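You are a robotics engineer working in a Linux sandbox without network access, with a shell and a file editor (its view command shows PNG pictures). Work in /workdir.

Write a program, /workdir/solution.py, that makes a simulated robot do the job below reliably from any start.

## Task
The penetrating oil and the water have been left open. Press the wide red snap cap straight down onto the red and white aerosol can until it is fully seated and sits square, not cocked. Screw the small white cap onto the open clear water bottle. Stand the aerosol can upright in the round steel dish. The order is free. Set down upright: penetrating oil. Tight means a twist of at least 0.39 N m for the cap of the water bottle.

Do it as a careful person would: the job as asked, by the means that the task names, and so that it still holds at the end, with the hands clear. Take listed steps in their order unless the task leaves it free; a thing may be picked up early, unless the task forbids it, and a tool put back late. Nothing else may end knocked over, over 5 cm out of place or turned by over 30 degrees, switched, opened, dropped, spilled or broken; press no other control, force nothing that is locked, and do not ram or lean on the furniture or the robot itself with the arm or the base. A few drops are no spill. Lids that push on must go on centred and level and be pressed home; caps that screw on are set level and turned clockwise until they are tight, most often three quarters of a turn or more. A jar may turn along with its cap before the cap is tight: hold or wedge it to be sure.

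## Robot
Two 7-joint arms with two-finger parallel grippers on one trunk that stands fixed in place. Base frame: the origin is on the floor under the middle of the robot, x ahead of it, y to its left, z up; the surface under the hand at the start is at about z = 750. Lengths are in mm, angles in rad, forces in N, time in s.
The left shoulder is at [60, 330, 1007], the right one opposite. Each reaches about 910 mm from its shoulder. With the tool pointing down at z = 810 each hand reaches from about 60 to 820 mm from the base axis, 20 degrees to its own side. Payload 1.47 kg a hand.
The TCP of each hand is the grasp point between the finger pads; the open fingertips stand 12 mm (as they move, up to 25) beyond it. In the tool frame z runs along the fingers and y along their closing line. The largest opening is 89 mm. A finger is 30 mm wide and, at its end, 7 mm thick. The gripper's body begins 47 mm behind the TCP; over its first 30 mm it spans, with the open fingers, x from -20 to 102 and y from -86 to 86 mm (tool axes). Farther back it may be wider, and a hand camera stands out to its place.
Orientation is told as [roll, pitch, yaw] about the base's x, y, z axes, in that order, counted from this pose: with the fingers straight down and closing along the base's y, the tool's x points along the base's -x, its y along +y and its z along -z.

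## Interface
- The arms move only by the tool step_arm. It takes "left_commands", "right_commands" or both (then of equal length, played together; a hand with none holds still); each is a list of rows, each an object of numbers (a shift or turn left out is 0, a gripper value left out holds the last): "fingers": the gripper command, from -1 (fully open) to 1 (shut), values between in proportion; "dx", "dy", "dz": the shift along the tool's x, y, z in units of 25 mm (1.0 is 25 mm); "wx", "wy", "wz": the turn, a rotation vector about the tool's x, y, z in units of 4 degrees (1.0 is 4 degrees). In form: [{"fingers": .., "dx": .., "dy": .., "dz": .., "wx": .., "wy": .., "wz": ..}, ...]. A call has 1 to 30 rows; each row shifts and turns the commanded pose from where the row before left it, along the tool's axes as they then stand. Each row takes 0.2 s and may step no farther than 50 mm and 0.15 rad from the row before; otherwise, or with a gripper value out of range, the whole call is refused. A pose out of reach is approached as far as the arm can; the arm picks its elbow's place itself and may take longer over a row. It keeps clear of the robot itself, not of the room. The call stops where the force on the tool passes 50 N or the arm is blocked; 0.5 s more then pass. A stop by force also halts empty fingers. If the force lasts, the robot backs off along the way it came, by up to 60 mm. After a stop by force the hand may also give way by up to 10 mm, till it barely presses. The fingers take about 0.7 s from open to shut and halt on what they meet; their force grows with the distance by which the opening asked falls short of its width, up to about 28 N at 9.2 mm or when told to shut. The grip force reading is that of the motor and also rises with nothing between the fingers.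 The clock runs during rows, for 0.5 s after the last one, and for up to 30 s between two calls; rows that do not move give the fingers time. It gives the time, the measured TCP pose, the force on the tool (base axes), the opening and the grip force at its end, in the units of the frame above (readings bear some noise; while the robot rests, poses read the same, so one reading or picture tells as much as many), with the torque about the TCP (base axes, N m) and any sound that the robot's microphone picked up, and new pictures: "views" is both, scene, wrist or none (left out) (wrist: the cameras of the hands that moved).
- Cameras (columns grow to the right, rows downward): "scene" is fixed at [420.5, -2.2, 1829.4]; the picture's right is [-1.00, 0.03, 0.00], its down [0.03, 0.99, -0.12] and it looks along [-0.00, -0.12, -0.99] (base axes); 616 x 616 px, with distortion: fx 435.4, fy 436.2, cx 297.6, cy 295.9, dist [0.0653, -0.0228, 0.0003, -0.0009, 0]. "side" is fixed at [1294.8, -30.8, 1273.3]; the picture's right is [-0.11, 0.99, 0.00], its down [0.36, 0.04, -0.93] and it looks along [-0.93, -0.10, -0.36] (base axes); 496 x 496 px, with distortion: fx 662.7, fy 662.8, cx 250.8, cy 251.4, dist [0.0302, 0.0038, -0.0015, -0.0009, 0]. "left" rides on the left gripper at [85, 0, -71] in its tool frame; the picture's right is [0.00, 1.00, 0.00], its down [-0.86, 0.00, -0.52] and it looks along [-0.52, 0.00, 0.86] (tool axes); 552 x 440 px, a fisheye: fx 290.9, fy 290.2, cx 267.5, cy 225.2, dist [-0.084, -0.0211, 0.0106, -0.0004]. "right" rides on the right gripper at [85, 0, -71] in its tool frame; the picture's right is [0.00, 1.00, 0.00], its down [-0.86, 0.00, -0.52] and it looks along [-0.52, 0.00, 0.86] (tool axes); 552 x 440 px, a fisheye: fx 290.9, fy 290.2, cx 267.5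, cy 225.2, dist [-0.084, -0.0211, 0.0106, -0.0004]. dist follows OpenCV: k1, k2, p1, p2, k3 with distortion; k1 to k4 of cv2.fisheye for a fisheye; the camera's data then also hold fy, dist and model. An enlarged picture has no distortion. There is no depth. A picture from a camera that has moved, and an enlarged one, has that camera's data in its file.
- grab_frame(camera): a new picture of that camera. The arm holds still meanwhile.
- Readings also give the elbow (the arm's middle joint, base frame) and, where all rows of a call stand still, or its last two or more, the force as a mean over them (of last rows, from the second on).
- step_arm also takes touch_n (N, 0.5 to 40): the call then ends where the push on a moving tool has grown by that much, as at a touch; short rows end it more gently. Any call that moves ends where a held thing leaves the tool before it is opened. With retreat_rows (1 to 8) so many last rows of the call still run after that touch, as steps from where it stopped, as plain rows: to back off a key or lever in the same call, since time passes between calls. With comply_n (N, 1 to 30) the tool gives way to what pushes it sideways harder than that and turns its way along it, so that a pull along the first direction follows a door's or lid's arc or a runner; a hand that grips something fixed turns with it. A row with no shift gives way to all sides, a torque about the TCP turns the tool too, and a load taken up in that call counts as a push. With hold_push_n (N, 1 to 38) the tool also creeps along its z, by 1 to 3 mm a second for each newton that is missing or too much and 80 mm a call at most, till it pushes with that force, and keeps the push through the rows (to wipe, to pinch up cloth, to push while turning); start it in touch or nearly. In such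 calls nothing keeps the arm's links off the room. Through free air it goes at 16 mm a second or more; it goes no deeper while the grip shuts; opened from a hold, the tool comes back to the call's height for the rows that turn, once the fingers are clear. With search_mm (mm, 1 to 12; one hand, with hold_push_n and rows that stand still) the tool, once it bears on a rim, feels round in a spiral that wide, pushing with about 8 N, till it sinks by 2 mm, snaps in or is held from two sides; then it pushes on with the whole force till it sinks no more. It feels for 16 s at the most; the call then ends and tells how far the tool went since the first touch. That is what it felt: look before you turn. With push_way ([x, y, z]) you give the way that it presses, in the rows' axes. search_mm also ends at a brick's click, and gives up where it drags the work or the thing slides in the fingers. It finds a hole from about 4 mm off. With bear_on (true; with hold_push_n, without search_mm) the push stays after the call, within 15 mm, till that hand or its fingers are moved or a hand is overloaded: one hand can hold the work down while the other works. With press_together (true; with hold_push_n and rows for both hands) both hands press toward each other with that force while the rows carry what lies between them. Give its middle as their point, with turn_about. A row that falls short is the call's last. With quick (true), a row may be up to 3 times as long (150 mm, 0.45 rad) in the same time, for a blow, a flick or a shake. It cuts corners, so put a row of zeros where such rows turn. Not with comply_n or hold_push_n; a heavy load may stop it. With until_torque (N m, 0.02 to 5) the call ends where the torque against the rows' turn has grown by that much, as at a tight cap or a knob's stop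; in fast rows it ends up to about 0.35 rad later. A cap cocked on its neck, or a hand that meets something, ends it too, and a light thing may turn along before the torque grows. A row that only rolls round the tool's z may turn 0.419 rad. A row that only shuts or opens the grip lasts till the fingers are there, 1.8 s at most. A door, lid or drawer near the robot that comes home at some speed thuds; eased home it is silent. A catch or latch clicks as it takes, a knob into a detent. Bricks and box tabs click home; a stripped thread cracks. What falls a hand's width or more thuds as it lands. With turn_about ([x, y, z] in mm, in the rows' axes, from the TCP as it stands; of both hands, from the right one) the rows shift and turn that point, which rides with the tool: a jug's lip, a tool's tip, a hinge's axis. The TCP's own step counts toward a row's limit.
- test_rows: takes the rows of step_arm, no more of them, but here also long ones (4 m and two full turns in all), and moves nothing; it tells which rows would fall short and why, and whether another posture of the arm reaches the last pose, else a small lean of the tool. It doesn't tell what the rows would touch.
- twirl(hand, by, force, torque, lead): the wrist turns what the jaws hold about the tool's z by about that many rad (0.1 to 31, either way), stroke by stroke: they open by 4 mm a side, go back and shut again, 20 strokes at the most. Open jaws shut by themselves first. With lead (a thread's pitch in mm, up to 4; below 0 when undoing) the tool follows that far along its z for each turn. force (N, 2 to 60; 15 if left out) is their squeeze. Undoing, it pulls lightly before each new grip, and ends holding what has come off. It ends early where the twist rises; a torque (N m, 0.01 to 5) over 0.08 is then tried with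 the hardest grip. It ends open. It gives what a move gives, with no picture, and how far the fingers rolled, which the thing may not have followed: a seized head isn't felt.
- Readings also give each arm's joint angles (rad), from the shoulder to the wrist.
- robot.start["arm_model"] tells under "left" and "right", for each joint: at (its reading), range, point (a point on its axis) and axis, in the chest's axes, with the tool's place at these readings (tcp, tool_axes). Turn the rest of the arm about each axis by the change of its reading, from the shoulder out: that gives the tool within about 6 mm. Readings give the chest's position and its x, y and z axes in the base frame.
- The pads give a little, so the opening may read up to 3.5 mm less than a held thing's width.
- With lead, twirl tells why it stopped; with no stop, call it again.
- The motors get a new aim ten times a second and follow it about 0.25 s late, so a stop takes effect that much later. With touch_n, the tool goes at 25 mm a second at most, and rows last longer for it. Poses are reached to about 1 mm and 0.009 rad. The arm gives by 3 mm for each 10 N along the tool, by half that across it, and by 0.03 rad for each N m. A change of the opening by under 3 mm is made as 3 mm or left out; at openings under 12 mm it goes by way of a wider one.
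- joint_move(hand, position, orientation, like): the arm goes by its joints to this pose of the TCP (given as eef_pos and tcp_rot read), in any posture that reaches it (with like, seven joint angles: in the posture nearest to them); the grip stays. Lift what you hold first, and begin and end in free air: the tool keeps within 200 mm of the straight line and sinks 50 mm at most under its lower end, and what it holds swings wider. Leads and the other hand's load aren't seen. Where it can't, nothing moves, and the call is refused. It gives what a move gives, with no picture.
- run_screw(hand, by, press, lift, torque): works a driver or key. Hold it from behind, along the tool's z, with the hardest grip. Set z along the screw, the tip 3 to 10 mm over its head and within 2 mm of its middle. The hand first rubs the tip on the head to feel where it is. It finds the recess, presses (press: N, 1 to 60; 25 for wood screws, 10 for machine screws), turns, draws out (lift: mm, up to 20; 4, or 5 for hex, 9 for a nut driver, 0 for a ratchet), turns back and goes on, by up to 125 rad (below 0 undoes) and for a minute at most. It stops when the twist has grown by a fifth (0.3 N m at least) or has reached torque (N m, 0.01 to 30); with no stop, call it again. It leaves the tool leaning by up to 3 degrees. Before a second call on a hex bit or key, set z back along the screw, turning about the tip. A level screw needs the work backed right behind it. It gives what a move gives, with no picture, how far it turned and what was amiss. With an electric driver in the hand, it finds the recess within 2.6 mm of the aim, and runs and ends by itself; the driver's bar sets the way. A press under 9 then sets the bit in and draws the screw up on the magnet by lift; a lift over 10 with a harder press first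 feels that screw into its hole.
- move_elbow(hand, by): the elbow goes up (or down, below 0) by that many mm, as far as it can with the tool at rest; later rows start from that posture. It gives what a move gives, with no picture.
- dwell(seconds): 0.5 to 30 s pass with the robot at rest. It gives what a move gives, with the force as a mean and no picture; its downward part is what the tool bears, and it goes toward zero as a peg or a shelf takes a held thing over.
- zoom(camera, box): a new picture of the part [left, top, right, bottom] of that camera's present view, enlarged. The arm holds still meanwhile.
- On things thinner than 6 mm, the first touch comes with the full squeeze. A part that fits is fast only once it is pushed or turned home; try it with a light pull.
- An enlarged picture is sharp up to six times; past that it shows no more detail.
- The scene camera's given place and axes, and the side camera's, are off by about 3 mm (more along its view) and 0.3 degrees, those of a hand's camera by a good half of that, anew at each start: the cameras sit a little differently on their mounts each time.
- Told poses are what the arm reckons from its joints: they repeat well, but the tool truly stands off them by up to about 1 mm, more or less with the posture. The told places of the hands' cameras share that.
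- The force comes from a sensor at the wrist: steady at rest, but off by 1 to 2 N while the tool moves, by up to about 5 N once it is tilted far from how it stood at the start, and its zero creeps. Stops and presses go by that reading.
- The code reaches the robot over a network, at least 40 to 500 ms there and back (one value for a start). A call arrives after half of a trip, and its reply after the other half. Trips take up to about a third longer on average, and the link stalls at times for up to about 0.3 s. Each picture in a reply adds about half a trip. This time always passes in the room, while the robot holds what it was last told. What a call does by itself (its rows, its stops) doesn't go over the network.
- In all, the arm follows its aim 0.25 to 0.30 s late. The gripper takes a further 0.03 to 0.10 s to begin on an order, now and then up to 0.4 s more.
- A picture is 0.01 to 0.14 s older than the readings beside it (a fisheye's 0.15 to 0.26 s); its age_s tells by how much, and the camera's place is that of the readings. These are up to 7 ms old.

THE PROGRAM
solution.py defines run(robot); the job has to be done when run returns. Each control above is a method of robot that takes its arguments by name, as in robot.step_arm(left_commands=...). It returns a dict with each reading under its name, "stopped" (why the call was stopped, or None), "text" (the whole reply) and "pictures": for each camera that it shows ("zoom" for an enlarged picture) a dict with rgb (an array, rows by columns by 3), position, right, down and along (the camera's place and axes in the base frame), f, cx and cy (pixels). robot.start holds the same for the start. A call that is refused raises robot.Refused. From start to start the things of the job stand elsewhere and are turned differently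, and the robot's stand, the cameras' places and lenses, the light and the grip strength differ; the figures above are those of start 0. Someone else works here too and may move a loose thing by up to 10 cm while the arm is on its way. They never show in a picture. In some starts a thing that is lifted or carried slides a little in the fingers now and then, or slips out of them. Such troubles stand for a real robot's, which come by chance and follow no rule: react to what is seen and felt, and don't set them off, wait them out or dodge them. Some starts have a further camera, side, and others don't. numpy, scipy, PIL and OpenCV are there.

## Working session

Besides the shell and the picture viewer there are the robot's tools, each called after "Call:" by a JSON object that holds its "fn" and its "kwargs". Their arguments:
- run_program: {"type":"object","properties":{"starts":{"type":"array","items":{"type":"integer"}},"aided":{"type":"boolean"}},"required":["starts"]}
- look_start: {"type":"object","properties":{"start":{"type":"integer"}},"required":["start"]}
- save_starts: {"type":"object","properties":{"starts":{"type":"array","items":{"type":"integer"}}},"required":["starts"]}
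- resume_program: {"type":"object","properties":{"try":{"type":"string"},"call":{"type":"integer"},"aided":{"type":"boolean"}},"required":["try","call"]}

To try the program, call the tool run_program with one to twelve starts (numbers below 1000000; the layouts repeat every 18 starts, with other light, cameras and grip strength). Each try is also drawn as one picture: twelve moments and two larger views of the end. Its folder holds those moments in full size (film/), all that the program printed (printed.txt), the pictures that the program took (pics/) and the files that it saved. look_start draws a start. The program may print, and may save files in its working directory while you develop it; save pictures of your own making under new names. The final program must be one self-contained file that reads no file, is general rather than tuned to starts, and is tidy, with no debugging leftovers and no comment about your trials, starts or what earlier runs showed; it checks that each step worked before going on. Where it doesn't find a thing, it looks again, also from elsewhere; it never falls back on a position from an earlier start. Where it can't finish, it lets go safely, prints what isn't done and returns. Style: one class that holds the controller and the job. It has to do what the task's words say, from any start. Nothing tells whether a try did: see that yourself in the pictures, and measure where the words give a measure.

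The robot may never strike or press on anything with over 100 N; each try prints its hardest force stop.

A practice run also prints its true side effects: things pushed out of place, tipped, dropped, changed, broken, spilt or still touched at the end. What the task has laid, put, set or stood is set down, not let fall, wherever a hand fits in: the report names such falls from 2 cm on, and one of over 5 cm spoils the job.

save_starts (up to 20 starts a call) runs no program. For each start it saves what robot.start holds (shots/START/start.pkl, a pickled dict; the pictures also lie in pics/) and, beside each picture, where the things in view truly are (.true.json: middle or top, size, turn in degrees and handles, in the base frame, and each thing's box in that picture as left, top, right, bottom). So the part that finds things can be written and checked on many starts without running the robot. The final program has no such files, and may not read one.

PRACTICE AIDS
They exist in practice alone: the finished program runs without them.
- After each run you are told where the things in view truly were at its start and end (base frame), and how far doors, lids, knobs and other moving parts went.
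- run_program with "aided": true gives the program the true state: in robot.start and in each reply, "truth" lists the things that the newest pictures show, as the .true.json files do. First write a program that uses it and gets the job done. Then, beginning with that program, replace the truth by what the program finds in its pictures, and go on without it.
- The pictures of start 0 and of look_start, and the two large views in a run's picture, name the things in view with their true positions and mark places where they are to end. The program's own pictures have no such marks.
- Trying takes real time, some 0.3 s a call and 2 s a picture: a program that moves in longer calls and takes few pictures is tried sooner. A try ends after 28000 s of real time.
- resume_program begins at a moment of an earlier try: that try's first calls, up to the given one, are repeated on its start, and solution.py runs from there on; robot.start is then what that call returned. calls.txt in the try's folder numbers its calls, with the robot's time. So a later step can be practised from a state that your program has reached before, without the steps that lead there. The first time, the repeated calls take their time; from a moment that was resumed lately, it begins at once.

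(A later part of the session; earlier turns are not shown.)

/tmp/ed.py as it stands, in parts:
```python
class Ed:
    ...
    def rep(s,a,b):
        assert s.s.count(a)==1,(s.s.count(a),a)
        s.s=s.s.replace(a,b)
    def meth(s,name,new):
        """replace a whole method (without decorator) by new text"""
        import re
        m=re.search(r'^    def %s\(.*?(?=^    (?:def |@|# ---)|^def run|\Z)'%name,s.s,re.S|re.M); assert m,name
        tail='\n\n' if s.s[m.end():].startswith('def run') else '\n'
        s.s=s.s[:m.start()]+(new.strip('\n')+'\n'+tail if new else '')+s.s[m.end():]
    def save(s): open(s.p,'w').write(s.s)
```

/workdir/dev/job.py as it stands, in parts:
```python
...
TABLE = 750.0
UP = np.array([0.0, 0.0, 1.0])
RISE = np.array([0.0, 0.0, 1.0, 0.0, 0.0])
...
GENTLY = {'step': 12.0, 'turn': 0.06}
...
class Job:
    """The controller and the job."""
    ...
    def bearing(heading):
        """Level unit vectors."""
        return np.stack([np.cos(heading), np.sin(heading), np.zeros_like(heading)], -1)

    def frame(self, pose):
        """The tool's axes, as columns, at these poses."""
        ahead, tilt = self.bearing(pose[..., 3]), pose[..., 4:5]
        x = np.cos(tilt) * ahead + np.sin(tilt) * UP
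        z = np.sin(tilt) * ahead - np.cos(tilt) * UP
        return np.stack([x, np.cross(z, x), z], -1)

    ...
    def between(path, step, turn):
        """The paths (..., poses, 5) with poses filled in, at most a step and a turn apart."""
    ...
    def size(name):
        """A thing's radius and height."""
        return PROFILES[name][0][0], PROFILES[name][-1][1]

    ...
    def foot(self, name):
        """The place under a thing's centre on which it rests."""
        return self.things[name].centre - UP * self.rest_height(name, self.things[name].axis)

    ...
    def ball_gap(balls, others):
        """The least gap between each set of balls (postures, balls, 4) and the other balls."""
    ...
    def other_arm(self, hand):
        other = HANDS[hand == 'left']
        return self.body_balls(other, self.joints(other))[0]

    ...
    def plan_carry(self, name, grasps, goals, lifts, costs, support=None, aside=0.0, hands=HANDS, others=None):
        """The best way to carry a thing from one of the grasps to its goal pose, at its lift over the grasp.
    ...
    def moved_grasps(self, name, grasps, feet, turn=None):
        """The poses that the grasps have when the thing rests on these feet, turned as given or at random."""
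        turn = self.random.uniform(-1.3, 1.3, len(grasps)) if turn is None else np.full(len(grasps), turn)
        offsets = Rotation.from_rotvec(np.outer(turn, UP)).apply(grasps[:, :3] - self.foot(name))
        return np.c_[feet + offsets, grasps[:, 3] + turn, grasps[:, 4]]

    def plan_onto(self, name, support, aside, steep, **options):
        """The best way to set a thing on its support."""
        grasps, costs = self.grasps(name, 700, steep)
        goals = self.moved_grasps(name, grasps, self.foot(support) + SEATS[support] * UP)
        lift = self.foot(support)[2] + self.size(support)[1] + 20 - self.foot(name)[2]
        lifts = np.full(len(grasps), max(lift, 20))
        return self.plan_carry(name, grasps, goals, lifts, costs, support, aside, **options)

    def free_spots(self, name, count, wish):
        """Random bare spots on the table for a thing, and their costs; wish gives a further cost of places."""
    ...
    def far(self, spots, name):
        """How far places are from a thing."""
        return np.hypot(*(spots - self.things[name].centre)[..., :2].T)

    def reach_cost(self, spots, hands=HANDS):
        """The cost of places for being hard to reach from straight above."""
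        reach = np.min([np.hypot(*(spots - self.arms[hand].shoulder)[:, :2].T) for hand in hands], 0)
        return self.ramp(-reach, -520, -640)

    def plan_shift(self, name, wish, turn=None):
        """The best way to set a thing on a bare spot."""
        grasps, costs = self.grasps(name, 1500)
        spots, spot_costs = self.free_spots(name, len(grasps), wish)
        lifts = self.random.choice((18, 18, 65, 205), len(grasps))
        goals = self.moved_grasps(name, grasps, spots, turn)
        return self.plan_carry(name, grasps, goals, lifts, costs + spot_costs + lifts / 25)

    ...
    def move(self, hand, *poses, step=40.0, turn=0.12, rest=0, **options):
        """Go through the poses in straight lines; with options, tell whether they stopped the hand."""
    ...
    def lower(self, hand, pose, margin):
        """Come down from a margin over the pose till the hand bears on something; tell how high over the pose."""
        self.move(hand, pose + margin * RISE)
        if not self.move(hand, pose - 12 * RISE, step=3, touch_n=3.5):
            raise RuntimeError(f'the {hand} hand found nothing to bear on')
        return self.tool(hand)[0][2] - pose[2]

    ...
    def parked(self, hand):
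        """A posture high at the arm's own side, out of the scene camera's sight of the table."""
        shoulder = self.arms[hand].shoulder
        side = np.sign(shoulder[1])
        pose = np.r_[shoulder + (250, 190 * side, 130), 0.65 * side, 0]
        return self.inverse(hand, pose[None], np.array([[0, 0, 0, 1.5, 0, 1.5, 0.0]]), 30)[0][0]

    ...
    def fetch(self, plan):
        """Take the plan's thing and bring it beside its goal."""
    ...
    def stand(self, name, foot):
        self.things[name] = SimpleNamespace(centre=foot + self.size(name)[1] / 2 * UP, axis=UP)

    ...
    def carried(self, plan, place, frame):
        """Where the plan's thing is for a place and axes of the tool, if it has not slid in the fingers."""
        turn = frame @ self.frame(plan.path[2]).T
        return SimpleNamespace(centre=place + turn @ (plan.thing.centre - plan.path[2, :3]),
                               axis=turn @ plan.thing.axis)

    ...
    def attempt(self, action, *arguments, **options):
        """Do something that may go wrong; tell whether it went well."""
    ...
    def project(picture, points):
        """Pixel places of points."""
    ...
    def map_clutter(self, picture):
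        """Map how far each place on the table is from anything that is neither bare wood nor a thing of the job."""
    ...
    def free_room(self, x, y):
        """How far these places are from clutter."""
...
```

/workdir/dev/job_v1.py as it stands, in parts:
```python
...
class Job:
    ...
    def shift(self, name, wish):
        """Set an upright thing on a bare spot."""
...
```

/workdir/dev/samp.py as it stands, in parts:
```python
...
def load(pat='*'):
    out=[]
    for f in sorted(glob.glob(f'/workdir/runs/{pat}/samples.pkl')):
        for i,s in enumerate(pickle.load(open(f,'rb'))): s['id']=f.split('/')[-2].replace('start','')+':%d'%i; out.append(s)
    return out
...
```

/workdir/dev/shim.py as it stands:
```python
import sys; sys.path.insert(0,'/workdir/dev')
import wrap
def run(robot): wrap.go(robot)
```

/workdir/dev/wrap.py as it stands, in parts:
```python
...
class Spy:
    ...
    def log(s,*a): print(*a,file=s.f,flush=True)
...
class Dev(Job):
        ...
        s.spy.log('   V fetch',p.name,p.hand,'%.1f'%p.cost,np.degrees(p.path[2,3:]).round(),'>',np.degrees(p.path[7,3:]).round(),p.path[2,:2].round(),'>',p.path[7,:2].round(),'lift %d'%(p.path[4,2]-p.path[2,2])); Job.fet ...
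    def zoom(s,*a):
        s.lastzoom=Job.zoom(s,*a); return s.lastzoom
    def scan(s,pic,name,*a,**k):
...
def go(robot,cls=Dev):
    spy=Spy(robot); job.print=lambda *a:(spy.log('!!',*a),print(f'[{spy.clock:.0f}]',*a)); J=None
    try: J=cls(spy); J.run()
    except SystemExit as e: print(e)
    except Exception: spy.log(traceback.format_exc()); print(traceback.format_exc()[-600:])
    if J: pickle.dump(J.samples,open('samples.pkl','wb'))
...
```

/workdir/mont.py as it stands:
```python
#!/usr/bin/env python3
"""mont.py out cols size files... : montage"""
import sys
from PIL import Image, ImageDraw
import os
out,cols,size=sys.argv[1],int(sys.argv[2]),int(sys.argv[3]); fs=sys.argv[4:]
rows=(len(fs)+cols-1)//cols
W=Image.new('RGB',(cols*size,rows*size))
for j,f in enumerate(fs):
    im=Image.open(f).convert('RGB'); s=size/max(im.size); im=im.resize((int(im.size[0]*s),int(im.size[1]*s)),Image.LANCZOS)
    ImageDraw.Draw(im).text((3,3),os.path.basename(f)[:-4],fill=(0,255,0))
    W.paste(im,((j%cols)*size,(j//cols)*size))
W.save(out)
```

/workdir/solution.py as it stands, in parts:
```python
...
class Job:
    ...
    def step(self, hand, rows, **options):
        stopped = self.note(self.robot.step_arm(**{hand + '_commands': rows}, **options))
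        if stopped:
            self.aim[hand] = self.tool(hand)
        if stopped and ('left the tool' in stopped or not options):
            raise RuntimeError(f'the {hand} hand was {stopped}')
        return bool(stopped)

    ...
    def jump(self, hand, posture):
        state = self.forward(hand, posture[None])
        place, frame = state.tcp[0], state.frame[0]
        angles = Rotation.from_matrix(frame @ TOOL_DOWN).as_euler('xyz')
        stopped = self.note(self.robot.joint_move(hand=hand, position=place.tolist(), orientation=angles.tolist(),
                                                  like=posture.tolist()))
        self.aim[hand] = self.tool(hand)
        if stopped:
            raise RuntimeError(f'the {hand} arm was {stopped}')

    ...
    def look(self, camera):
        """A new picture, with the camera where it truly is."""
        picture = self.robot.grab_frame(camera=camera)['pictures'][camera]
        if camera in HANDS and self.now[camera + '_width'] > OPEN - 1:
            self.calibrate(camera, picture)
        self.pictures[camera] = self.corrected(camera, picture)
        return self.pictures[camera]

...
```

```bash
cd /workdir; cp dev/shim.py solution.py; python3 mont.py /tmp/m.png 3 500 runs/048_start281/film/00_0s.png runs/048_start281/film/07_197s.png runs/048_start281/film/08_238s.png 2>&1 | tail -2; python3 -c "
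from PIL import Image; print(Image.open('runs/048_start281/film/08_238s.png').size)"; ls runs/048_start281/pics/*scene.png
```

```text
(640, 400)
runs/048_start281/pics/000_scene.png
runs/048_start281/pics/011_scene.png
runs/048_start281/pics/055_scene.png
runs/048_start281/pics/114_scene.png
runs/048_start281/pics/144_scene.png
runs/048_start281/pics/179_scene.png
runs/048_start281/pics/259_scene.png
```

Call:
{"fn": "run_program", "kwargs": {"starts": [281,272], "aided": true}}

```text
start 281: the program ran to its end; ended at 562 s after 273 calls; force stops 0; side effects: none; picture: runs/049_start281/film.png
truly, at the start (base frame, mm): penetrating oil can middle [779.0, -39.0, 831.0], turned 14.0 degrees; bottle of water middle [542.0, 105.0, 844.0], turned 101.0 degrees; nipple dish top [422.0, -72.0, 764.0], turned -118.0 degrees; steel parts dish middle [422.0, -72.0, 771.0], turned -118.0 degrees; lid middle [670.0, -40.0, 773.0], turned -90.0 degrees; spanner middle [685.0, -200.0, 754.0], turned -78.0 degrees; cap of the water bottle middle [610.0, 80.0, 758.0], turned -90.0 degrees
truly, at the end (base frame, mm): penetrating oil can middle [424.0, -73.0, 845.0], turned -33.0 degrees; bottle of water middle [543.0, 106.0, 844.0], turned 103.0 degrees; nipple dish top [422.0, -72.0, 764.0], turned -118.0 degrees
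truly, parts that move: kitchen scale tare button slides from 0 (shut) to 2 (open) mm: -0 at the start, -0 to -0 on the way, -0 at the end; spoke 7 anticlockwise of the valve hole turns from 0 (shut) to 25 (open) degrees: 0 at the start, 0 to 0 on the way, 0 at the end; spoke 4 anticlockwise of the valve hole turns from 0 (shut) to 25 (open) degrees: -0 at the start, -0 to -0 on the way, -0 at the end; spoke 2 anticlockwise of the valve hole turns from 0 (shut) to 25 (open) degrees: -0 at the start, -0 to -0 on the way, -0 at the end; spoke 6 anticlockwise of the valve hole turns from 0 (shut) to 25 (open) degrees: -0 at the start, -0 to -0 on the way, -0 at the end; spoke 8 anticlockwise of the valve hole turns from 0 (shut) to 25 (open) degrees: 0 at the start, 0 to 0 on the way, 0 at the end; spoke 9 anticlockwise of the valve hole turns from 0 (shut) to 25 (open) degrees: 0 at the start, 0 to 0 on the way, 0 at the end; degreaser spray trigger turns from 0 (shut) to 20 (open) degrees: -0 at the start, -0 to -0 on the way, -0 at the end
[174] the cap is not where it was

start 272: the program ran to its end; ended at 325 s after 199 calls; force stops 0; side effects: none; picture: runs/049_start272/film.png
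truly, at the start (base frame, mm): penetrating oil can middle [758.0, -50.0, 831.0], turned -77.0 degrees; bottle of water middle [532.0, 188.0, 844.0], turned -23.0 degrees; nipple dish top [470.0, -75.0, 764.0], turned 20.0 degrees; steel parts dish middle [470.0, -75.0, 771.0], turned 20.0 degrees; lid middle [720.0, -140.0, 773.0], turned -90.0 degrees; cap of the water bottle middle [660.0, -20.0, 758.0], turned -90.0 degrees
truly, at the end (base frame, mm): penetrating oil can middle [470.0, -77.0, 845.0], turned -39.0 degrees; bottle of water middle [532.0, 188.0, 844.0], turned -24.0 degrees; nipple dish top [470.0, -75.0, 764.0], turned 20.0 degrees; cap of the water bottle middle [532.0, 188.0, 934.0], turned 7.0 degrees
truly, parts that move: spoke 5 anticlockwise of the valve hole turns from 0 (shut) to 25 (open) degrees: 0 at the start, 0 to 0 on the way, 0 at the end; spoke 3 anticlockwise of the valve hole turns from 0 (shut) to 25 (open) degrees: -0 at the start, -0 to -0 on the way, -0 at the end; spoke 6 anticlockwise of the valve hole turns from 0 (shut) to 25 (open) degrees: -0 at the start, -0 to -0 on the way, -0 at the end; spoke 4 anticlockwise of the valve hole turns from 0 (shut) to 25 (open) degrees: -0 at the start, -0 to -0 on the way, -0 at the end; spoke 7 anticlockwise of the valve hole turns from 0 (shut) to 25 (open) degrees: 0 at the start, 0 to 0 on the way, 0 at the end; spoke 2 anticlockwise of the valve hole turns from 0 (shut) to 25 (open) degrees: -0 at the start, -0 to -0 on the way, -0 at the end; spoke 8 anticlockwise of the valve hole turns from 0 (shut) to 25 (open) degrees: 0 at the start, 0 to 0 on the way, 0 at the end; spoke 9 anticlockwise of the valve hole turns from 0 (shut) to 25 (open) degrees: 0 at the start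, 0 to 0 on the way, 0 at the end
```

```bash
cd /workdir; awk '{printf "%s:%s:%s ", $1,$2,$4}' runs/048_start272/calls.txt | sed 's/step_arm/S/g; s/joint_move/J/g; s/grab_frame/G/g; s/zoom/z/g'; echo; cat runs/048_start272/printed.txt; ls runs/048_start272/pics | grep -v zoom | grep png | tr '\n' ' '
cat > dev/peek.py <<'E'
def run(robot):
    s=robot.start
    print({k:s[k] for k in s if k.endswith(('eef_pos','tcp_rot','ft_force','width','finger_force','joint angles')) or k in('stopped','clock','heard')})
    for c in ('scene','side','left','right'):
        try: r=robot.grab_frame(camera=c)
        except Exception as e: continue
        print(c,[(t['name'],t['centre'],t.get('tilt'),t.get('yaw')) for t in r.get('truth',[]) if not t['name'].startswith(('spoke','kitchen'))])
E
cp dev/peek.py solution.py
```

```text
1:2.1:J 2:3.7:J 3:5.4:J 4:7.0:J 5:9.0:J 6:10.7:J 7:12.3:J 8:13.9:J 9:14.1:G 10:15.3:z 11:16.1:z 12:17.4:z 13:17.7:z 14:18.1:z 15:20.0:z 16:20.8:z 17:22.8:z 18:23.1:z 19:23.4:z 20:31.9:z 21:32.3:z 22:32.7:z 23:35.2:J 24:36.9:J 25:38.7:J 26:39.8:S 27:46.5:S 28:47.8:J 29:49.5:J 30:51.4:J 31:52.5:S 32:52.7:G 33:53.9:S 34:58.0:S 35:59.9:S 36:61.2:S 37:63.9:J 38:65.5:J 39:67.5:S 40:75.3:S 41:75.5:G 42:76.8:S 43:79.1:S 44:81.0:S 45:87.7:S 46:89.0:S 47:89.2:G 48:89.5:z 49:89.8:z 50:91.1:S 51:92.1:S 52:94.2:S 53:94.4:G 54:94.7:z 55:95.9:S 56:98.3:S 57:99.2:S 58:102.9:S 59:104.3:S 60:111.1:S 61:113.6:S 62:115.5:S 63:116.5:S 64:122.6:S 65:123.7:S 66:128.9:S 67:130.4:S 68:131.9:S 69:133.4:S 70:135.0:S 71:136.5:S 72:138.0:S 73:139.6:S 74:141.1:S 75:142.2:S 76:143.5:S 77:144.9:S 78:146.8:S 79:148.3:S 80:150.5:S 81:152.8:J 82:154.6:J 83:156.5:J 84:159.2:J 85:160.9:J 86:163.2:J 87:163.4:G 88:164.7:z 89:165.5:z 90:165.8:z 91:166.2:z 92:167.5:z 93:168.3:z 94:170.3:z 95:170.6:z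 96:170.9:z 97:178.9:z 98:179.3:z 99:179.6:z 100:181.2:S 101:183.2:J 102:185.6:J 103:187.6:J 104:189.5:S 105:194.2:S 106:194.4:G 107:195.7:S 108:199.2:S 109:201.1:S 110:205.8:S 111:205.9:G 112:207.8:S 113:208.7:S 114:212.3:S 115:212.5:G 116:213.9:S 117:215.3:S 118:216.6:S 119:217.9:S 120:219.2:S 121:220.6:S 122:221.9:S 123:223.2:S 124:224.5:S 125:225.9:S 126:227.2:S 127:228.5:S 128:229.8:S 129:231.4:S 130:232.4:S 131:234.8:J 132:236.7:J 133:237.6:J 134:237.8:G 135:239.0:z 136:239.8:z 137:240.2:z 138:240.5:z 139:241.8:z 140:243.5:z 141:245.5:S 142:246.7:J 143:248.6:J 144:251.1:J 145:253.0:J 146:254.9:S 147:255.1:G 148:256.4:S 149:262.7:S 150:264.1:S 151:268.4:S 152:270.8:S 153:272.1:S 154:273.6:S 155:275.1:S 156:277.3:J 157:279.2:J 158:281.0:J 159:281.2:G 160:282.4:z 161:283.2:z 162:283.5:z 163:283.9:z 164:285.1:z 165:285.8:z 166:286.1:z 167:287.4:z 168:288.9:S 169:290.1:J 170:292.6:J 171:294.4:J 172:296.9:J 173:298.8:S 174:299.0:G 175:300.3:S 176:304.8:S 177:306.1:S 178:308.8:S 179:309.0:G 180:310.9:S 181:311.8:S 182:315.5:S 183:315.7:G 184:316.9:S 185:318.4:S 186:319.6:S 187:321.8:J 188:323.6:J 189:325.6:J 190:326.5:J 191:326.7:G 192:327.9:z 193:328.7:z 194:329.1:z 195:329.4:z 196:330.8:z 197:331.6:z 198:332.0:z 199:333.2:z 
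it found no way there; nothing moved
the right hand was stopped in row 5 (right hand): the arm was blocked (hand on the other arm); the commanded pose is now the measured one
000_left.png 000_right.png 000_scene.png 000_side.png 011_scene.png 039_left.png 051_left.png 059_left.png 066_left.png 109_scene.png 130_right.png 136_right.png 141_right.png 162_scene.png 176_right.png 189_scene.png 205_right.png 210_right.png 215_right.png 223_scene.png 
```

Call:
{"fn": "resume_program", "kwargs": {"try": "048_start281", "call": 106, "aided": true}}

```text
start 281: the program crashed; ended at 224 s after 1 calls; force stops 0; side effects: spanner was pushed out of place; lubricant is still touched; picture: runs/050_start281/film.png
truly, at the start (base frame, mm): penetrating oil can middle [779.0, -39.0, 831.0], turned 14.0 degrees; bottle of water middle [542.0, 105.0, 844.0], turned 101.0 degrees; nipple dish top [422.0, -72.0, 764.0], turned -118.0 degrees; steel parts dish middle [422.0, -72.0, 771.0], turned -118.0 degrees; lid middle [670.0, -40.0, 773.0], turned -90.0 degrees; spanner middle [685.0, -200.0, 754.0], turned -78.0 degrees; cap of the water bottle middle [610.0, 80.0, 758.0], turned -90.0 degrees
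truly, at the end (base frame, mm): penetrating oil can middle [528.0, -166.0, 831.0], turned -14.0 degrees; bottle of water middle [542.0, 105.0, 844.0], turned 101.0 degrees; nipple dish top [422.0, -72.0, 764.0], turned -118.0 degrees; lid middle [527.0, -166.0, 903.0], turned -90.0 degrees; cap of the water bottle middle [582.0, -56.0, 758.0], turned -121.0 degrees; steel parts dish middle [422.0, -72.0, 771.0], turned -118.0 degrees; spanner middle [654.0, -233.0, 754.0], turned -46.0 degrees; axle nut middle [790.0, -135.0, 754.0], turned -90.0 degrees; oily sprocket middle [825.0, -270.0, 751.0], turned -90.0 degrees; kitchen scale tare button middle [694.0, -475.0, 769.0], slid to -0.0 (shut 0.0, open 2.0); kitchen scale middle [780.0, -420.0, 759.0], turned -90.0 degrees
truly, parts that move: kitchen scale tare button slides from 0 (shut) to 2 (open) mm: -0 at the start, -0 to -0 on the way, -0 at the end; spoke 7 anticlockwise of the valve hole turns from 0 (shut) to 25 (open) degrees: 0 at the start, 0 to 0 on the way, 0 at the end; spoke 9 anticlockwise of the valve hole turns from 0 (shut) to 25 (open) degrees: 0 at the start, 0 to 0 on the way, 0 at the end; spoke 8 anticlockwise of the valve hole turns from 0 (shut) to 25 (open) degrees: 0 at the start, 0 to 0 on the way, 0 at the end; spoke 6 anticlockwise of the valve hole turns from 0 (shut) to 25 (open) degrees: -0 at the start, -0 to -0 on the way, -0 at the end; spoke 5 anticlockwise of the valve hole turns from 0 (shut) to 25 (open) degrees: 0 at the start, 0 to 0 on the way, 0 at the end; spoke 10 anticlockwise of the valve hole turns from 0 (shut) to 25 (open) degrees: 0 at the start, 0 to 0 on the way, 0 at the end; spoke 3 anticlockwise of the valve hole turns from 0 (shut) to 25 (open) degrees: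 -0 at the start, -0 to -0 on the way, -0 at the end
{'stopped': None, 'clock': 223.1, 'left_eef_pos': [310.2, 520.0, 1137.3], 'left_tcp_rot': [0.004, 0.002, -2.494], 'left_ft_force': [0.0, -0.4, 0.2], 'left_width': 88.8, 'left_finger_force': 0.1, 'left_joint angles': [-0.271, -0.543, -0.257, 2.032, -0.129, 1.637, 0.148], 'right_eef_pos': [520.7, -159.4, 861.1], 'right_tcp_rot': [-0.016, 1.135, 2.4], 'right_ft_force': [2.4, 0.7, 3.7], 'right_width': 65.3, 'right_finger_force': 27.9, 'right_joint angles': [1.005, 0.326, -0.264, 2.262, -1.347, 1.089, 2.515]}
Traceback (most recent call last):
  File "solution.py", line 7, in run
    print(c,[(t['name'],t['centre'],t.get('tilt'),t.get('yaw')) for t in r.get('truth',[]) if not t['name'].startswith(('spoke','kitchen'))])
                        ~^^^^^^^^^^
KeyError: 'centre'
```

View /workdir/runs/048_start272/film.png

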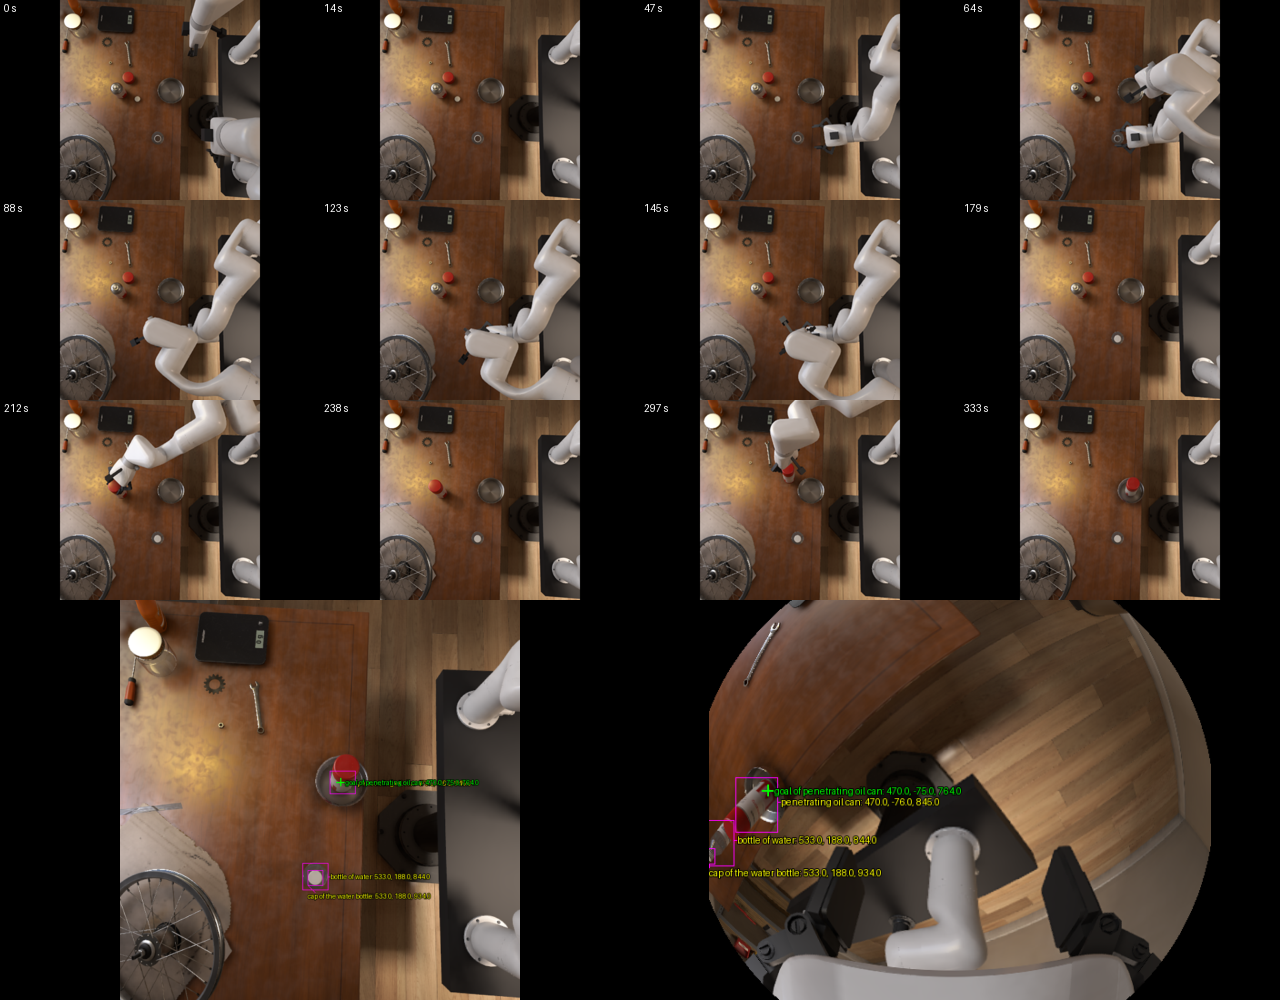

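```bash
cd /workdir; cp dev/job_v6.py solution.py
grep -l "no way there" runs/*/printed.txt | tr '\n' ' '; echo; grep -h "blocked" runs/0[3-9]*/printed.txt | cut -c1-140; cat dev/tplan.py; ls dev shots | tr '\n' ' '; cat dev/ed.py
```

```text
runs/019_start163/printed.txt runs/040_start255/printed.txt runs/048_start272/printed.txt 
the right hand was stopped in row 5 (right hand): the arm was blocked (hand on the other arm); the commanded pose is now the measured one
import sys,pickle,json,time,numpy as np
from types import SimpleNamespace as NS
from job import *
np.set_printoptions(precision=2,suppress=True,linewidth=170)
NAMES={'penetrating oil can':'can','lid':'lid','cap of the water bottle':'cap','bottle of water':'bottle','steel parts dish':'dish'}
CAPS={1:(610,80),4:(660,-20),7:(660,30),9:(560,30),11:(660,30),16:(660,-20),17:(560,30)}
def truth(i):
    T={}
    for j in (i%18,108+i%18,126+i%18):
      for c in ('scene','side','left','right'):
        try: t=json.load(open(f'/workdir/shots/{j}/pics/000_{c}.true.json'))
        except FileNotFoundError: continue
        for x in (t if isinstance(t,list) else t['things']):
            if x['name'] in NAMES: T[NAMES[x['name']]]=np.array(x['centre'])
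    if 'cap' not in T: T['cap']=np.r_[CAPS[i%18],758.]
    if 'lid' not in T: T['lid']=T['cap']+(60,-120,15)
    return T
def make(i):
    s=pickle.load(open(f'/workdir/shots/{i}/start.pkl','rb')); J=Job(NS(start=s))
    J.things={n:NS(centre=np.r_[c[:2],TABLE+J.size(n)[1]/2],axis=UP) for n,c in truth(i).items()}
    for h,y in (('left',520),('right',-520)):
        az=np.arctan2(y-J.arms[h].shoulder[1],240)
        q,ok=J.inverse(h,np.array([[300,y,1130,az,0.]]),np.array([[0,0,0,1.5,0,1.5,0.]]),40); s[h+'_joint angles']=q[0]
    return J
def show(tag,p):
    if not p: print('  ',tag,None); return
    g=p.path[2]; e=p.path[-2]
    print('  ',tag,p.hand,'cost %.1f'%p.cost,'head %d tilt %d'%tuple(np.degrees(g[3:])),'->',e[:2].round(),'%d'%np.degrees(e[3]),'lift %d'%(p.path[min(4,len(p.path)-1),2]-g[2]),p.postures[0])
if __name__=='__main__':
  for i in map(int,sys.argv[1:]):
    J=make(i); t=time.time(); print(i,{n:t.centre[:2].astype(int).tolist() for n,t in J.things.items()})
    for a,b in (HANDS,HANDS[::-1]):
        p=J.plan_hold(a,b)
        if p: print('   turner',a,'%.1f'%p.cost,'watch %.1f'%p.watch.cost,'carry %.1f'%p.carry.cost); show('hold',p.hold)
    print('   t %.1f'%(time.time()-t)); t=time.time()
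    show('lid',J.plan_onto('lid','can',85,False)); 
    D=J.things['dish'].centre
    show('shift',J.plan_shift('can',lambda s:J.reach_cost(s)+np.hypot(*(s-D)[:,:2].T)/40)); print('   t %.1f'%(time.time()-t))
dev: __pycache__ base.py clut.py ed.py ends.py grip.py job.py job_v1.py job_v2.py job_v3.py job_v4.py job_v5.py job_v6.py kin.py lg.sh peek.py plan.py prof.py rep.sh samp.py say.py shim.py shim_stub.py show.py t1.py t2.py t3.py t4.py t5.py tclut.py terr.py terr2.py tfing.py theld.py theld2.py theld3.py tlid.py tmodel.py tplan.py tscan.py tvis.py wrap.py x1.py x2.py x3.py x4.py x5.py x6.py x7.py  shots: 0 1 10 108 109 11 110 111 112 113 114 115 116 117 118 119 12 120 121 122 123 124 125 126 127 128 129 13 130 131 132 133 134 135 136 137 138 139 14 140 141 142 143 15 16 17 2 3 4 5 6 7 8 9 class Ed:
    def __init__(s,p='/workdir/dev/job.py'): s.p=p; s.s=open(p).read()
    def rep(s,a,b):
        assert s.s.count(a)==1,(s.s.count(a),a)
        s.s=s.s.replace(a,b)
    def meth(s,name,new):
        """replace a whole method (without decorator) by new text"""
        import re
        m=re.search(r'^    def %s\(.*?(?=^    (?:def |@|# ---)|^def run|\Z)'%name,s.s,re.S|re.M); assert m,name
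        tail='\n\n' if s.s[m.end():].startswith('def run') else '\n'
        s.s=s.s[:m.start()]+(new.strip('\n')+'\n'+tail if new else '')+s.s[m.end():]
    def save(s): open(s.p,'w').write(s.s)
```

```bash
cd /workdir/dev; cat > tshift.py <<'E'
import sys,glob,pickle,time,importlib,numpy as np,cv2
from types import SimpleNamespace as NS
from multiprocessing import Pool
job=importlib.import_module(sys.argv[1]); TABLE,UP=job.TABLE,job.UP
def cases():
    out={}
    for f in sorted(glob.glob('/workdir/runs/04[069]_*/samples.pkl')+glob.glob('/workdir/runs/03[14]_*/samples.pkl'),reverse=True):
        n=int(f.split('start')[1].split('/')[0])
        if n%18 in out: continue
        for s in pickle.load(open(f,'rb')):
            T=s['truth']
            if s['kind']!='scene' or not all(k in T for k in('can','dish','bottle')): continue
            c=np.array(T['can']['centre'])
            lid=T.get('lid')
            if lid and lid['centre'][2]>890 and np.hypot(*(c-T['dish']['centre'])[:2])>260: out[n%18]=(n,s); break
    return out
def one(a):
    n,s=a; st=pickle.load(open(f'/workdir/shots/{n%18}/start.pkl','rb')); J=job.Job(NS(start=st)); T=s['truth']
    for h in job.HANDS: st[h+'_joint angles']=J.parked(h)
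    J.stand('capped can',np.r_[T['can']['centre'][:2],TABLE]); J.stand('dish',np.r_[T['dish']['centre'][:2],TABLE]); J.stand('bottle',np.r_[T['bottle']['centre'][:2],TABLE])
    if 'cap' in T and T['cap']['centre'][2]<800: J.stand('cap',np.r_[T['cap']['centre'][:2],TABLE])
    J.map_clutter(s['pic'])
    k=0.5; G=np.stack(np.mgrid[250:950:1/k,-450:350:1/k,TABLE:TABLE+1],-1)[:,:,0]
    im=cv2.remap(s['pic']['rgb'],J.project(s['pic'],G).astype(np.float32),None,cv2.INTER_LINEAR).copy()
    im[J.free_room(G[...,0],G[...,1])==0,2]=255
    res=[]
    for seed in range(4):
        J.random=np.random.default_rng(seed); t=time.time()
        p=J.plan_shift('capped can',lambda spots:J.reach_cost(spots)+np.abs(J.far(spots,'dish')-100)/20); t=time.time()-t
        if not p: res.append(None); continue
        P=J.between(p.path[2:8],4,.05); C=np.array([J.carried(p,q[:3],J.frame(q)).centre for q in P])
        gap=(J.free_room(C[:,0],C[:,1])-33).min()
        res.append('%d/%d/%d'%(gap,p.path[6,2]-p.path[2,2],np.linalg.norm(np.diff(C[:,:2],axis=0),axis=1).sum()))
        pts=((C[:,1::-1]-(-450,250))*k).astype(np.int32); cv2.polylines(im,[pts],False,(0,255,0) if gap>0 else (255,255,0),1); cv2.circle(im,tuple(map(int,pts[-1])),int(33*k),(0,255,0),1)
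    cv2.putText(im,str(n),(3,15),0,.5,(255,255,255),1)
    return n,res,t,im
if __name__=='__main__':
    import os
    if not os.path.exists('/tmp/cases.pkl'): pickle.dump(cases(),open('/tmp/cases.pkl','wb'))
    R=Pool(4).map(one,sorted(pickle.load(open('/tmp/cases.pkl','rb')).values(),key=lambda a:a[0]%18))
    for n,res,t,_ in R: print(n,n%18,res,'%.1fs'%t)
    ims=[r[3] for r in R]; ims+=[ims[0]*0]*(-len(ims)%4)
    cv2.imwrite('/tmp/shift.png',np.vstack([np.hstack(ims[i:i+4]) for i in range(0,len(ims),4)])[...,::-1])
E
nproc; time OMP_NUM_THREADS=1 python3 tshift.py job
```

```text
2
252 0 ['31/18/253', '23/18/244', '23/18/254', '23/18/254'] 1.8s
272 2 ['90/18/227', '96/18/212', '99/18/188', '94/18/199'] 2.0s
255 3 ['39/18/308', '75/18/308', '79/18/302', '75/18/298'] 2.0s
257 5 ['46/18/162', '74/18/165', '63/18/156', '69/18/162'] 2.2s
258 6 ['11/18/343', '10/18/355', '8/18/351', '3/18/373'] 1.3s
259 7 ['17/18/272', '31/18/230', '26/18/244', '20/18/280'] 1.7s
260 8 ['55/18/311', '54/18/302', '55/18/380', '58/18/337'] 2.7s
261 9 ['39/18/203', '35/18/179', '39/18/196', '39/18/221'] 2.4s
262 10 ['74/18/313', '55/18/263', '65/18/278', '55/18/280'] 1.9s
281 11 ['-4/65/285', '0/65/251', '-11/18/258', '0/18/269'] 1.9s
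264 12 ['27/18/342', '63/18/366', '74/18/360', '35/18/368'] 2.5s
265 13 ['78/18/166', '135/18/189', '83/18/163', '135/18/156'] 1.8s
266 14 ['11/18/189', '20/18/181', '1/18/247', '13/18/180'] 1.4s
267 15 ['3/18/374', '3/18/386', '6/18/328', '3/18/381'] 1.8s
268 16 ['-4/18/225', '-2/18/220', '51/18/158', '-4/18/233'] 1.1s
269 17 ['-13/18/310', '-33/18/311', '-29/18/303', '-25/18/297'] 0.9s
real	0m35.640s
user	1m4.076s
sys	0m2.774s
```

View /tmp/shift.png

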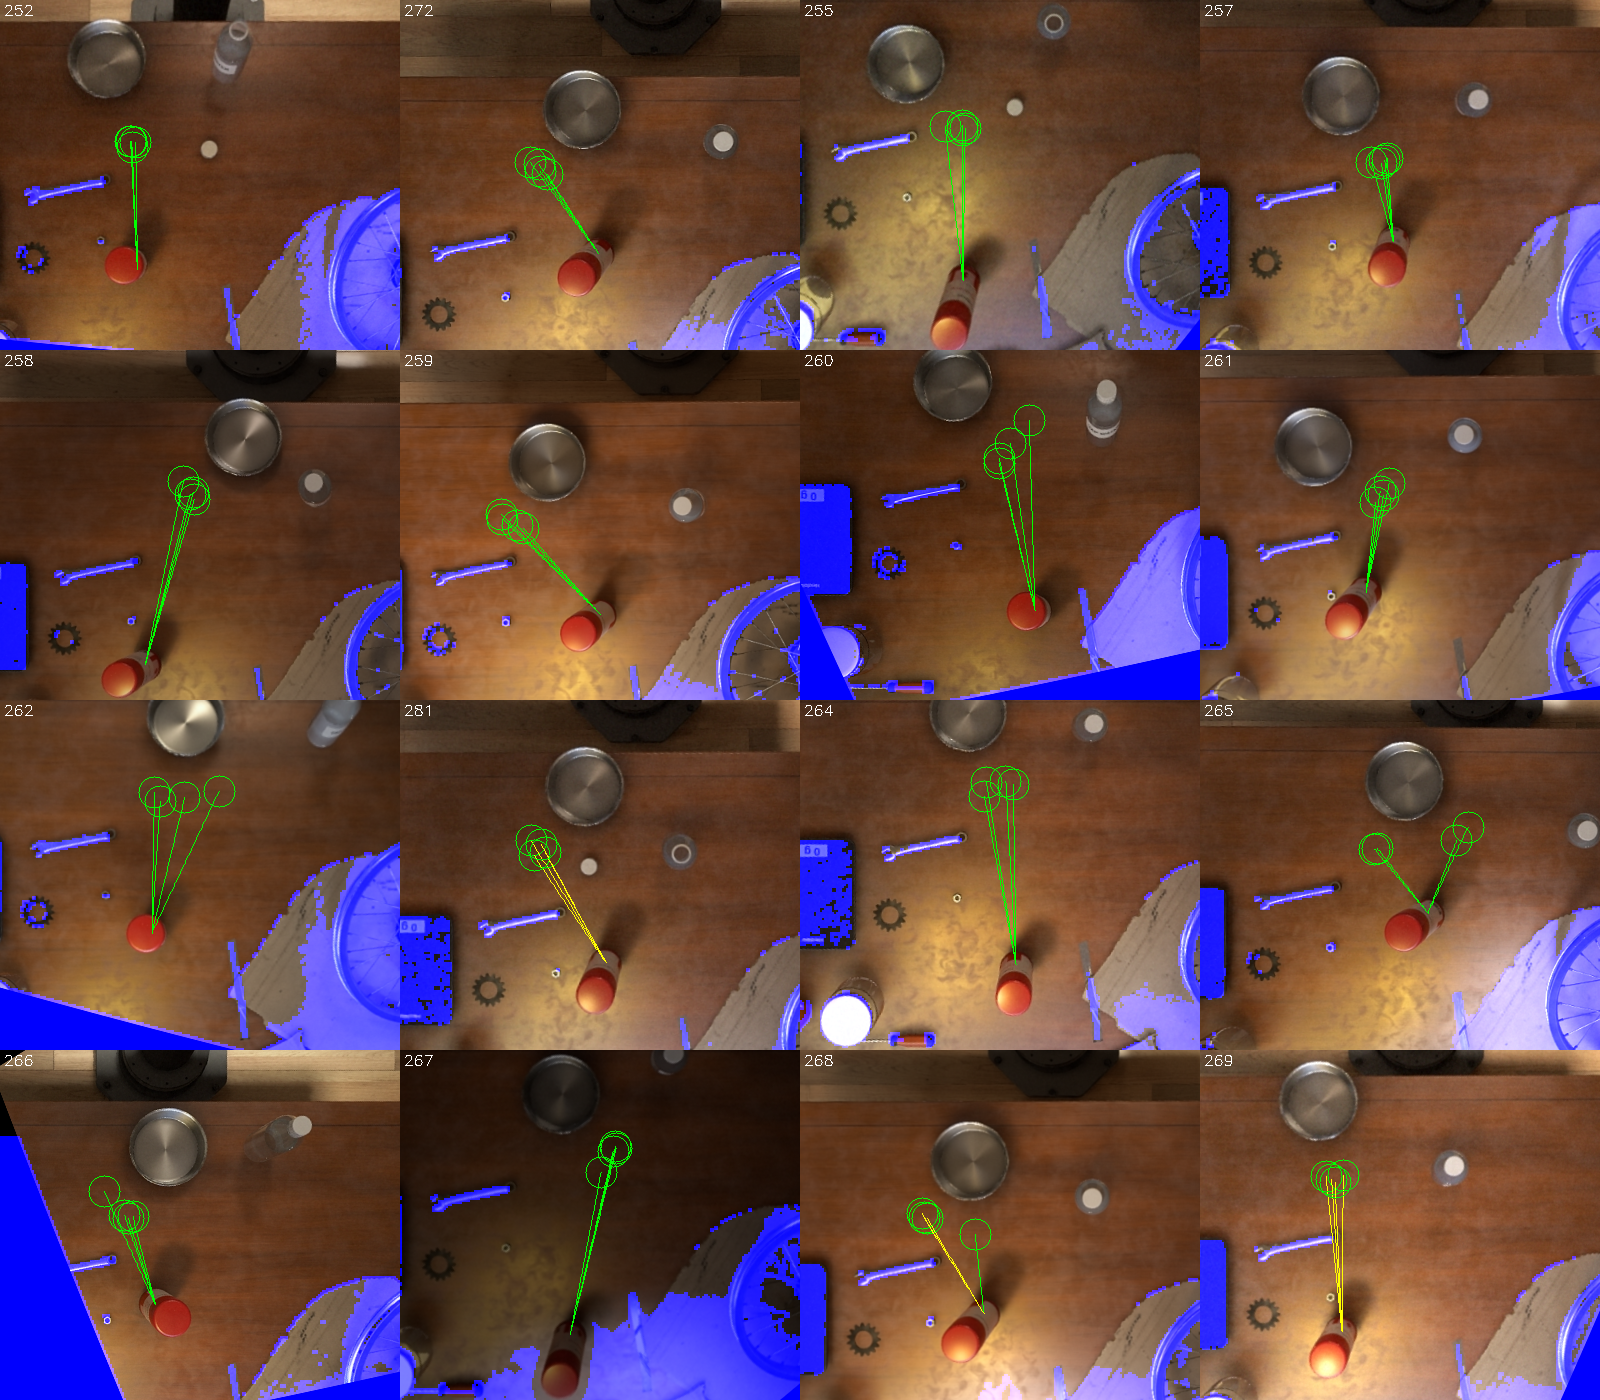

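```bash
cd /workdir/dev; cat > /tmp/e1.py <<'E'
import sys; sys.path.insert(0,'/workdir/dev')
from ed import Ed
e=Ed()
e.rep('''        The path's poses: entry, hover, grasp, lifted, raised, beside the goal, over it, goal, exit.
''','''        The path's poses: entry, hover, grasp, lifted, raised, aside from the goal, over it, goal, exit.
''')
e.rep("beside = over - aside * np.c_[self.bearing(over[:, 3]), np.zeros((len(over), 2))]","beside = over + aside")
e.rep('''    def plan_onto(self, name, support, aside, steep, **options):
        """The best way to set a thing on its support."""''','''    def plan_onto(self, name, support, short, steep, **options):
        """The best way to set a thing on its support, with a halt that far short of it."""''')
e.rep('''        lifts = np.full(len(grasps), max(lift, 20))
''','''        lifts = np.full(len(grasps), max(lift, 20))
        aside = -short * np.c_[self.bearing(goals[:, 3]), np.zeros((len(goals), 2))]
''')
e.meth('plan_shift','''
    def track_cost(self, name, bends, spots):
        """The cost of ways to the spots for the clutter that a thing would sweep if it sagged to the table."""
        tracks = self.between(np.stack(np.broadcast_arrays(self.foot(name), bends, spots), 1), 15, 1)
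        room = self.free_room(tracks[..., 0], tracks[..., 1]) - self.size(name)[0]
        swept = np.clip(1 - room / 35, 0, 1.5) ** 2
        return np.sum(swept[:, 1:] * np.linalg.norm(np.diff(tracks, axis=1), axis=2), 1) / 6

    def plan_shift(self, name, wish, turn=None):
        """The best way to set a thing on a bare spot, straight or with a bend half way."""
        grasps, costs = self.grasps(name, 3000)
        spots, spot_costs = self.free_spots(name, len(grasps), wish)
        lifts = self.random.choice((18, 18, 18, 65, 205), len(grasps))
        goals = self.moved_grasps(name, grasps, spots, turn)
        swerve = np.cross(spots - self.foot(name), UP) * self.random.uniform(-0.3, 0.3, (len(spots), 1))
        costs += spot_costs + lifts / 25 + self.track_cost(name, (spots + self.foot(name)) / 2 + swerve, spots)
        aside = (grasps - goals) * (1 - RISE) / 2 + np.c_[swerve, np.zeros((len(swerve), 2))]
        return self.plan_carry(name, grasps, goals, lifts, costs, aside=aside)
''')
e.rep('''        """Take the plan's thing and bring it beside its goal."""''','''        """Take the plan's thing and bring it to the place aside from its goal."""''')
e.rep('''        self.fetch(plan)
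        height = self.lower(''','''        self.fetch(plan)
        self.move(plan.hand, plan.path[6], **GENTLY)
        height = self.lower(''')
e.rep('''        if height > 5:
            self.attempt(''','''        if height > 5:
            gaps = self.ball_gap(balls + np.linspace(0, height, 12)[:, None, None] * np.r_[UP, 0], self.other_arm(hand))
            if gaps.min() < min(gaps[0] - 3, 10):
                raise RuntimeError(f'the other arm is over the {hand} hand')
            self.attempt(''')
e.rep("cleared = self.attempt(self.withdraw, first)","cleared = any(self.attempt(self.withdraw, first) for _ in range(3))")
e.save()
E
python3 /tmp/e1.py; awk 'length>120' job.py; time OMP_NUM_THREADS=1 python3 tshift.py job; python3 -c "
import cv2; i=cv2.imread('/tmp/shift.png'); cv2.imwrite('/tmp/shift.png',cv2.resize(i,None,fx=.7,fy=.7,interpolation=cv2.INTER_AREA))"
```

```text
252 0 ['47/18/264', '42/18/250', '39/18/278', '32/18/258'] 2.9s
272 2 ['113/18/228', '92/18/197', '122/18/261', '102/18/221'] 2.5s
255 3 ['51/18/327', '47/18/316', '63/18/305', '63/18/311'] 2.9s
257 5 ['75/18/178', '63/18/194', '83/18/187', '39/18/198'] 2.8s
258 6 ['19/18/363', '40/18/398', '37/18/440', '32/18/438'] 2.2s
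259 7 ['87/18/205', '31/18/219', '52/18/329', '36/18/268'] 2.8s
260 8 ['51/18/294', '58/18/363', '59/18/298', '55/18/346'] 3.0s
261 9 ['33/18/184', '39/18/216', '37/18/200', '39/18/275'] 2.4s
262 10 ['59/18/277', '47/18/274', '77/18/337', '78/18/300'] 3.0s
281 11 ['52/65/303', '58/65/355', '43/65/330', '59/65/295'] 3.4s
264 12 ['61/18/391', '35/18/366', '42/18/370', '76/18/397'] 3.0s
265 13 ['135/18/166', '135/18/165', '76/18/213', '74/18/186'] 2.5s
266 14 ['31/18/168', '26/18/192', '61/18/185', '31/18/175'] 2.4s
267 15 ['13/18/329', '15/18/360', '15/18/353', '15/18/385'] 2.1s
268 16 ['47/18/169', '31/18/250', '32/18/266', '24/18/236'] 1.5s
269 17 ['44/18/334', '26/18/360', '37/18/328', '56/18/363'] 1.3s
real	0m45.966s
user	1m25.369s
sys	0m3.706s
```

View /tmp/shift.png

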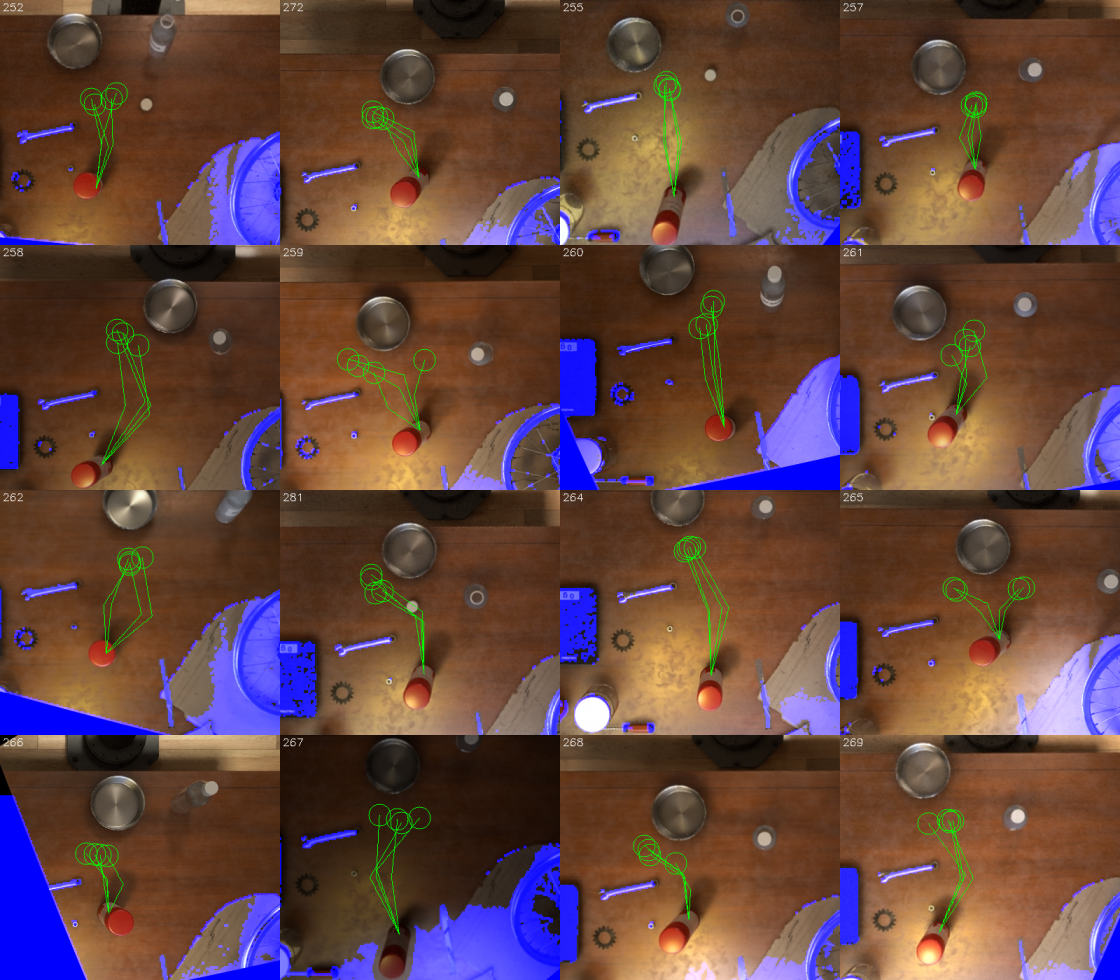

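```bash
cd /workdir/dev; python3 - <<'E'
from ed import Ed
e=Ed(); e.rep("if gaps.min() < min(gaps[0] - 3, 10):","if gaps.min() < min(gaps[0] - 5, 5):"); e.save()
e=Ed('/workdir/dev/wrap.py')
e.rep('''    def zoom(s,*a):
''','''    def ball_gap(s,balls,others):
        g=Job.ball_gap(balls,others)
        if sys._getframe(1).f_code.co_name=='withdraw' and g.min()<150: s.spy.log('   V lift gaps',g.round())
        return g
    def zoom(s,*a):
'''); e.save()
E
cat > x8.py <<'E'
import sys; sys.path.insert(0,'/workdir/dev')
import wrap,job,numpy as np
class X(wrap.Dev):
    fails=4
    def travel(s,hand,posture,pose=None):
        if hand=='left' and s.fails: s.fails-=1; raise RuntimeError('forced refusal')
        wrap.Dev.travel(s,hand,posture,pose)
    def run(s):
        s.stand('capped bottle',np.r_[532,188,750.]); s.stand('dish',np.r_[470,-75,750.]); s.stand('can',np.r_[758,-50,750.]); s.stand('lid',np.r_[720,-140,750.])
        for k in range(3):
            if s.attempt(s.clear_hands): break
def run(robot): wrap.go(robot,X)
E
cp x8.py ../solution.py
```

```text
(no output)
```

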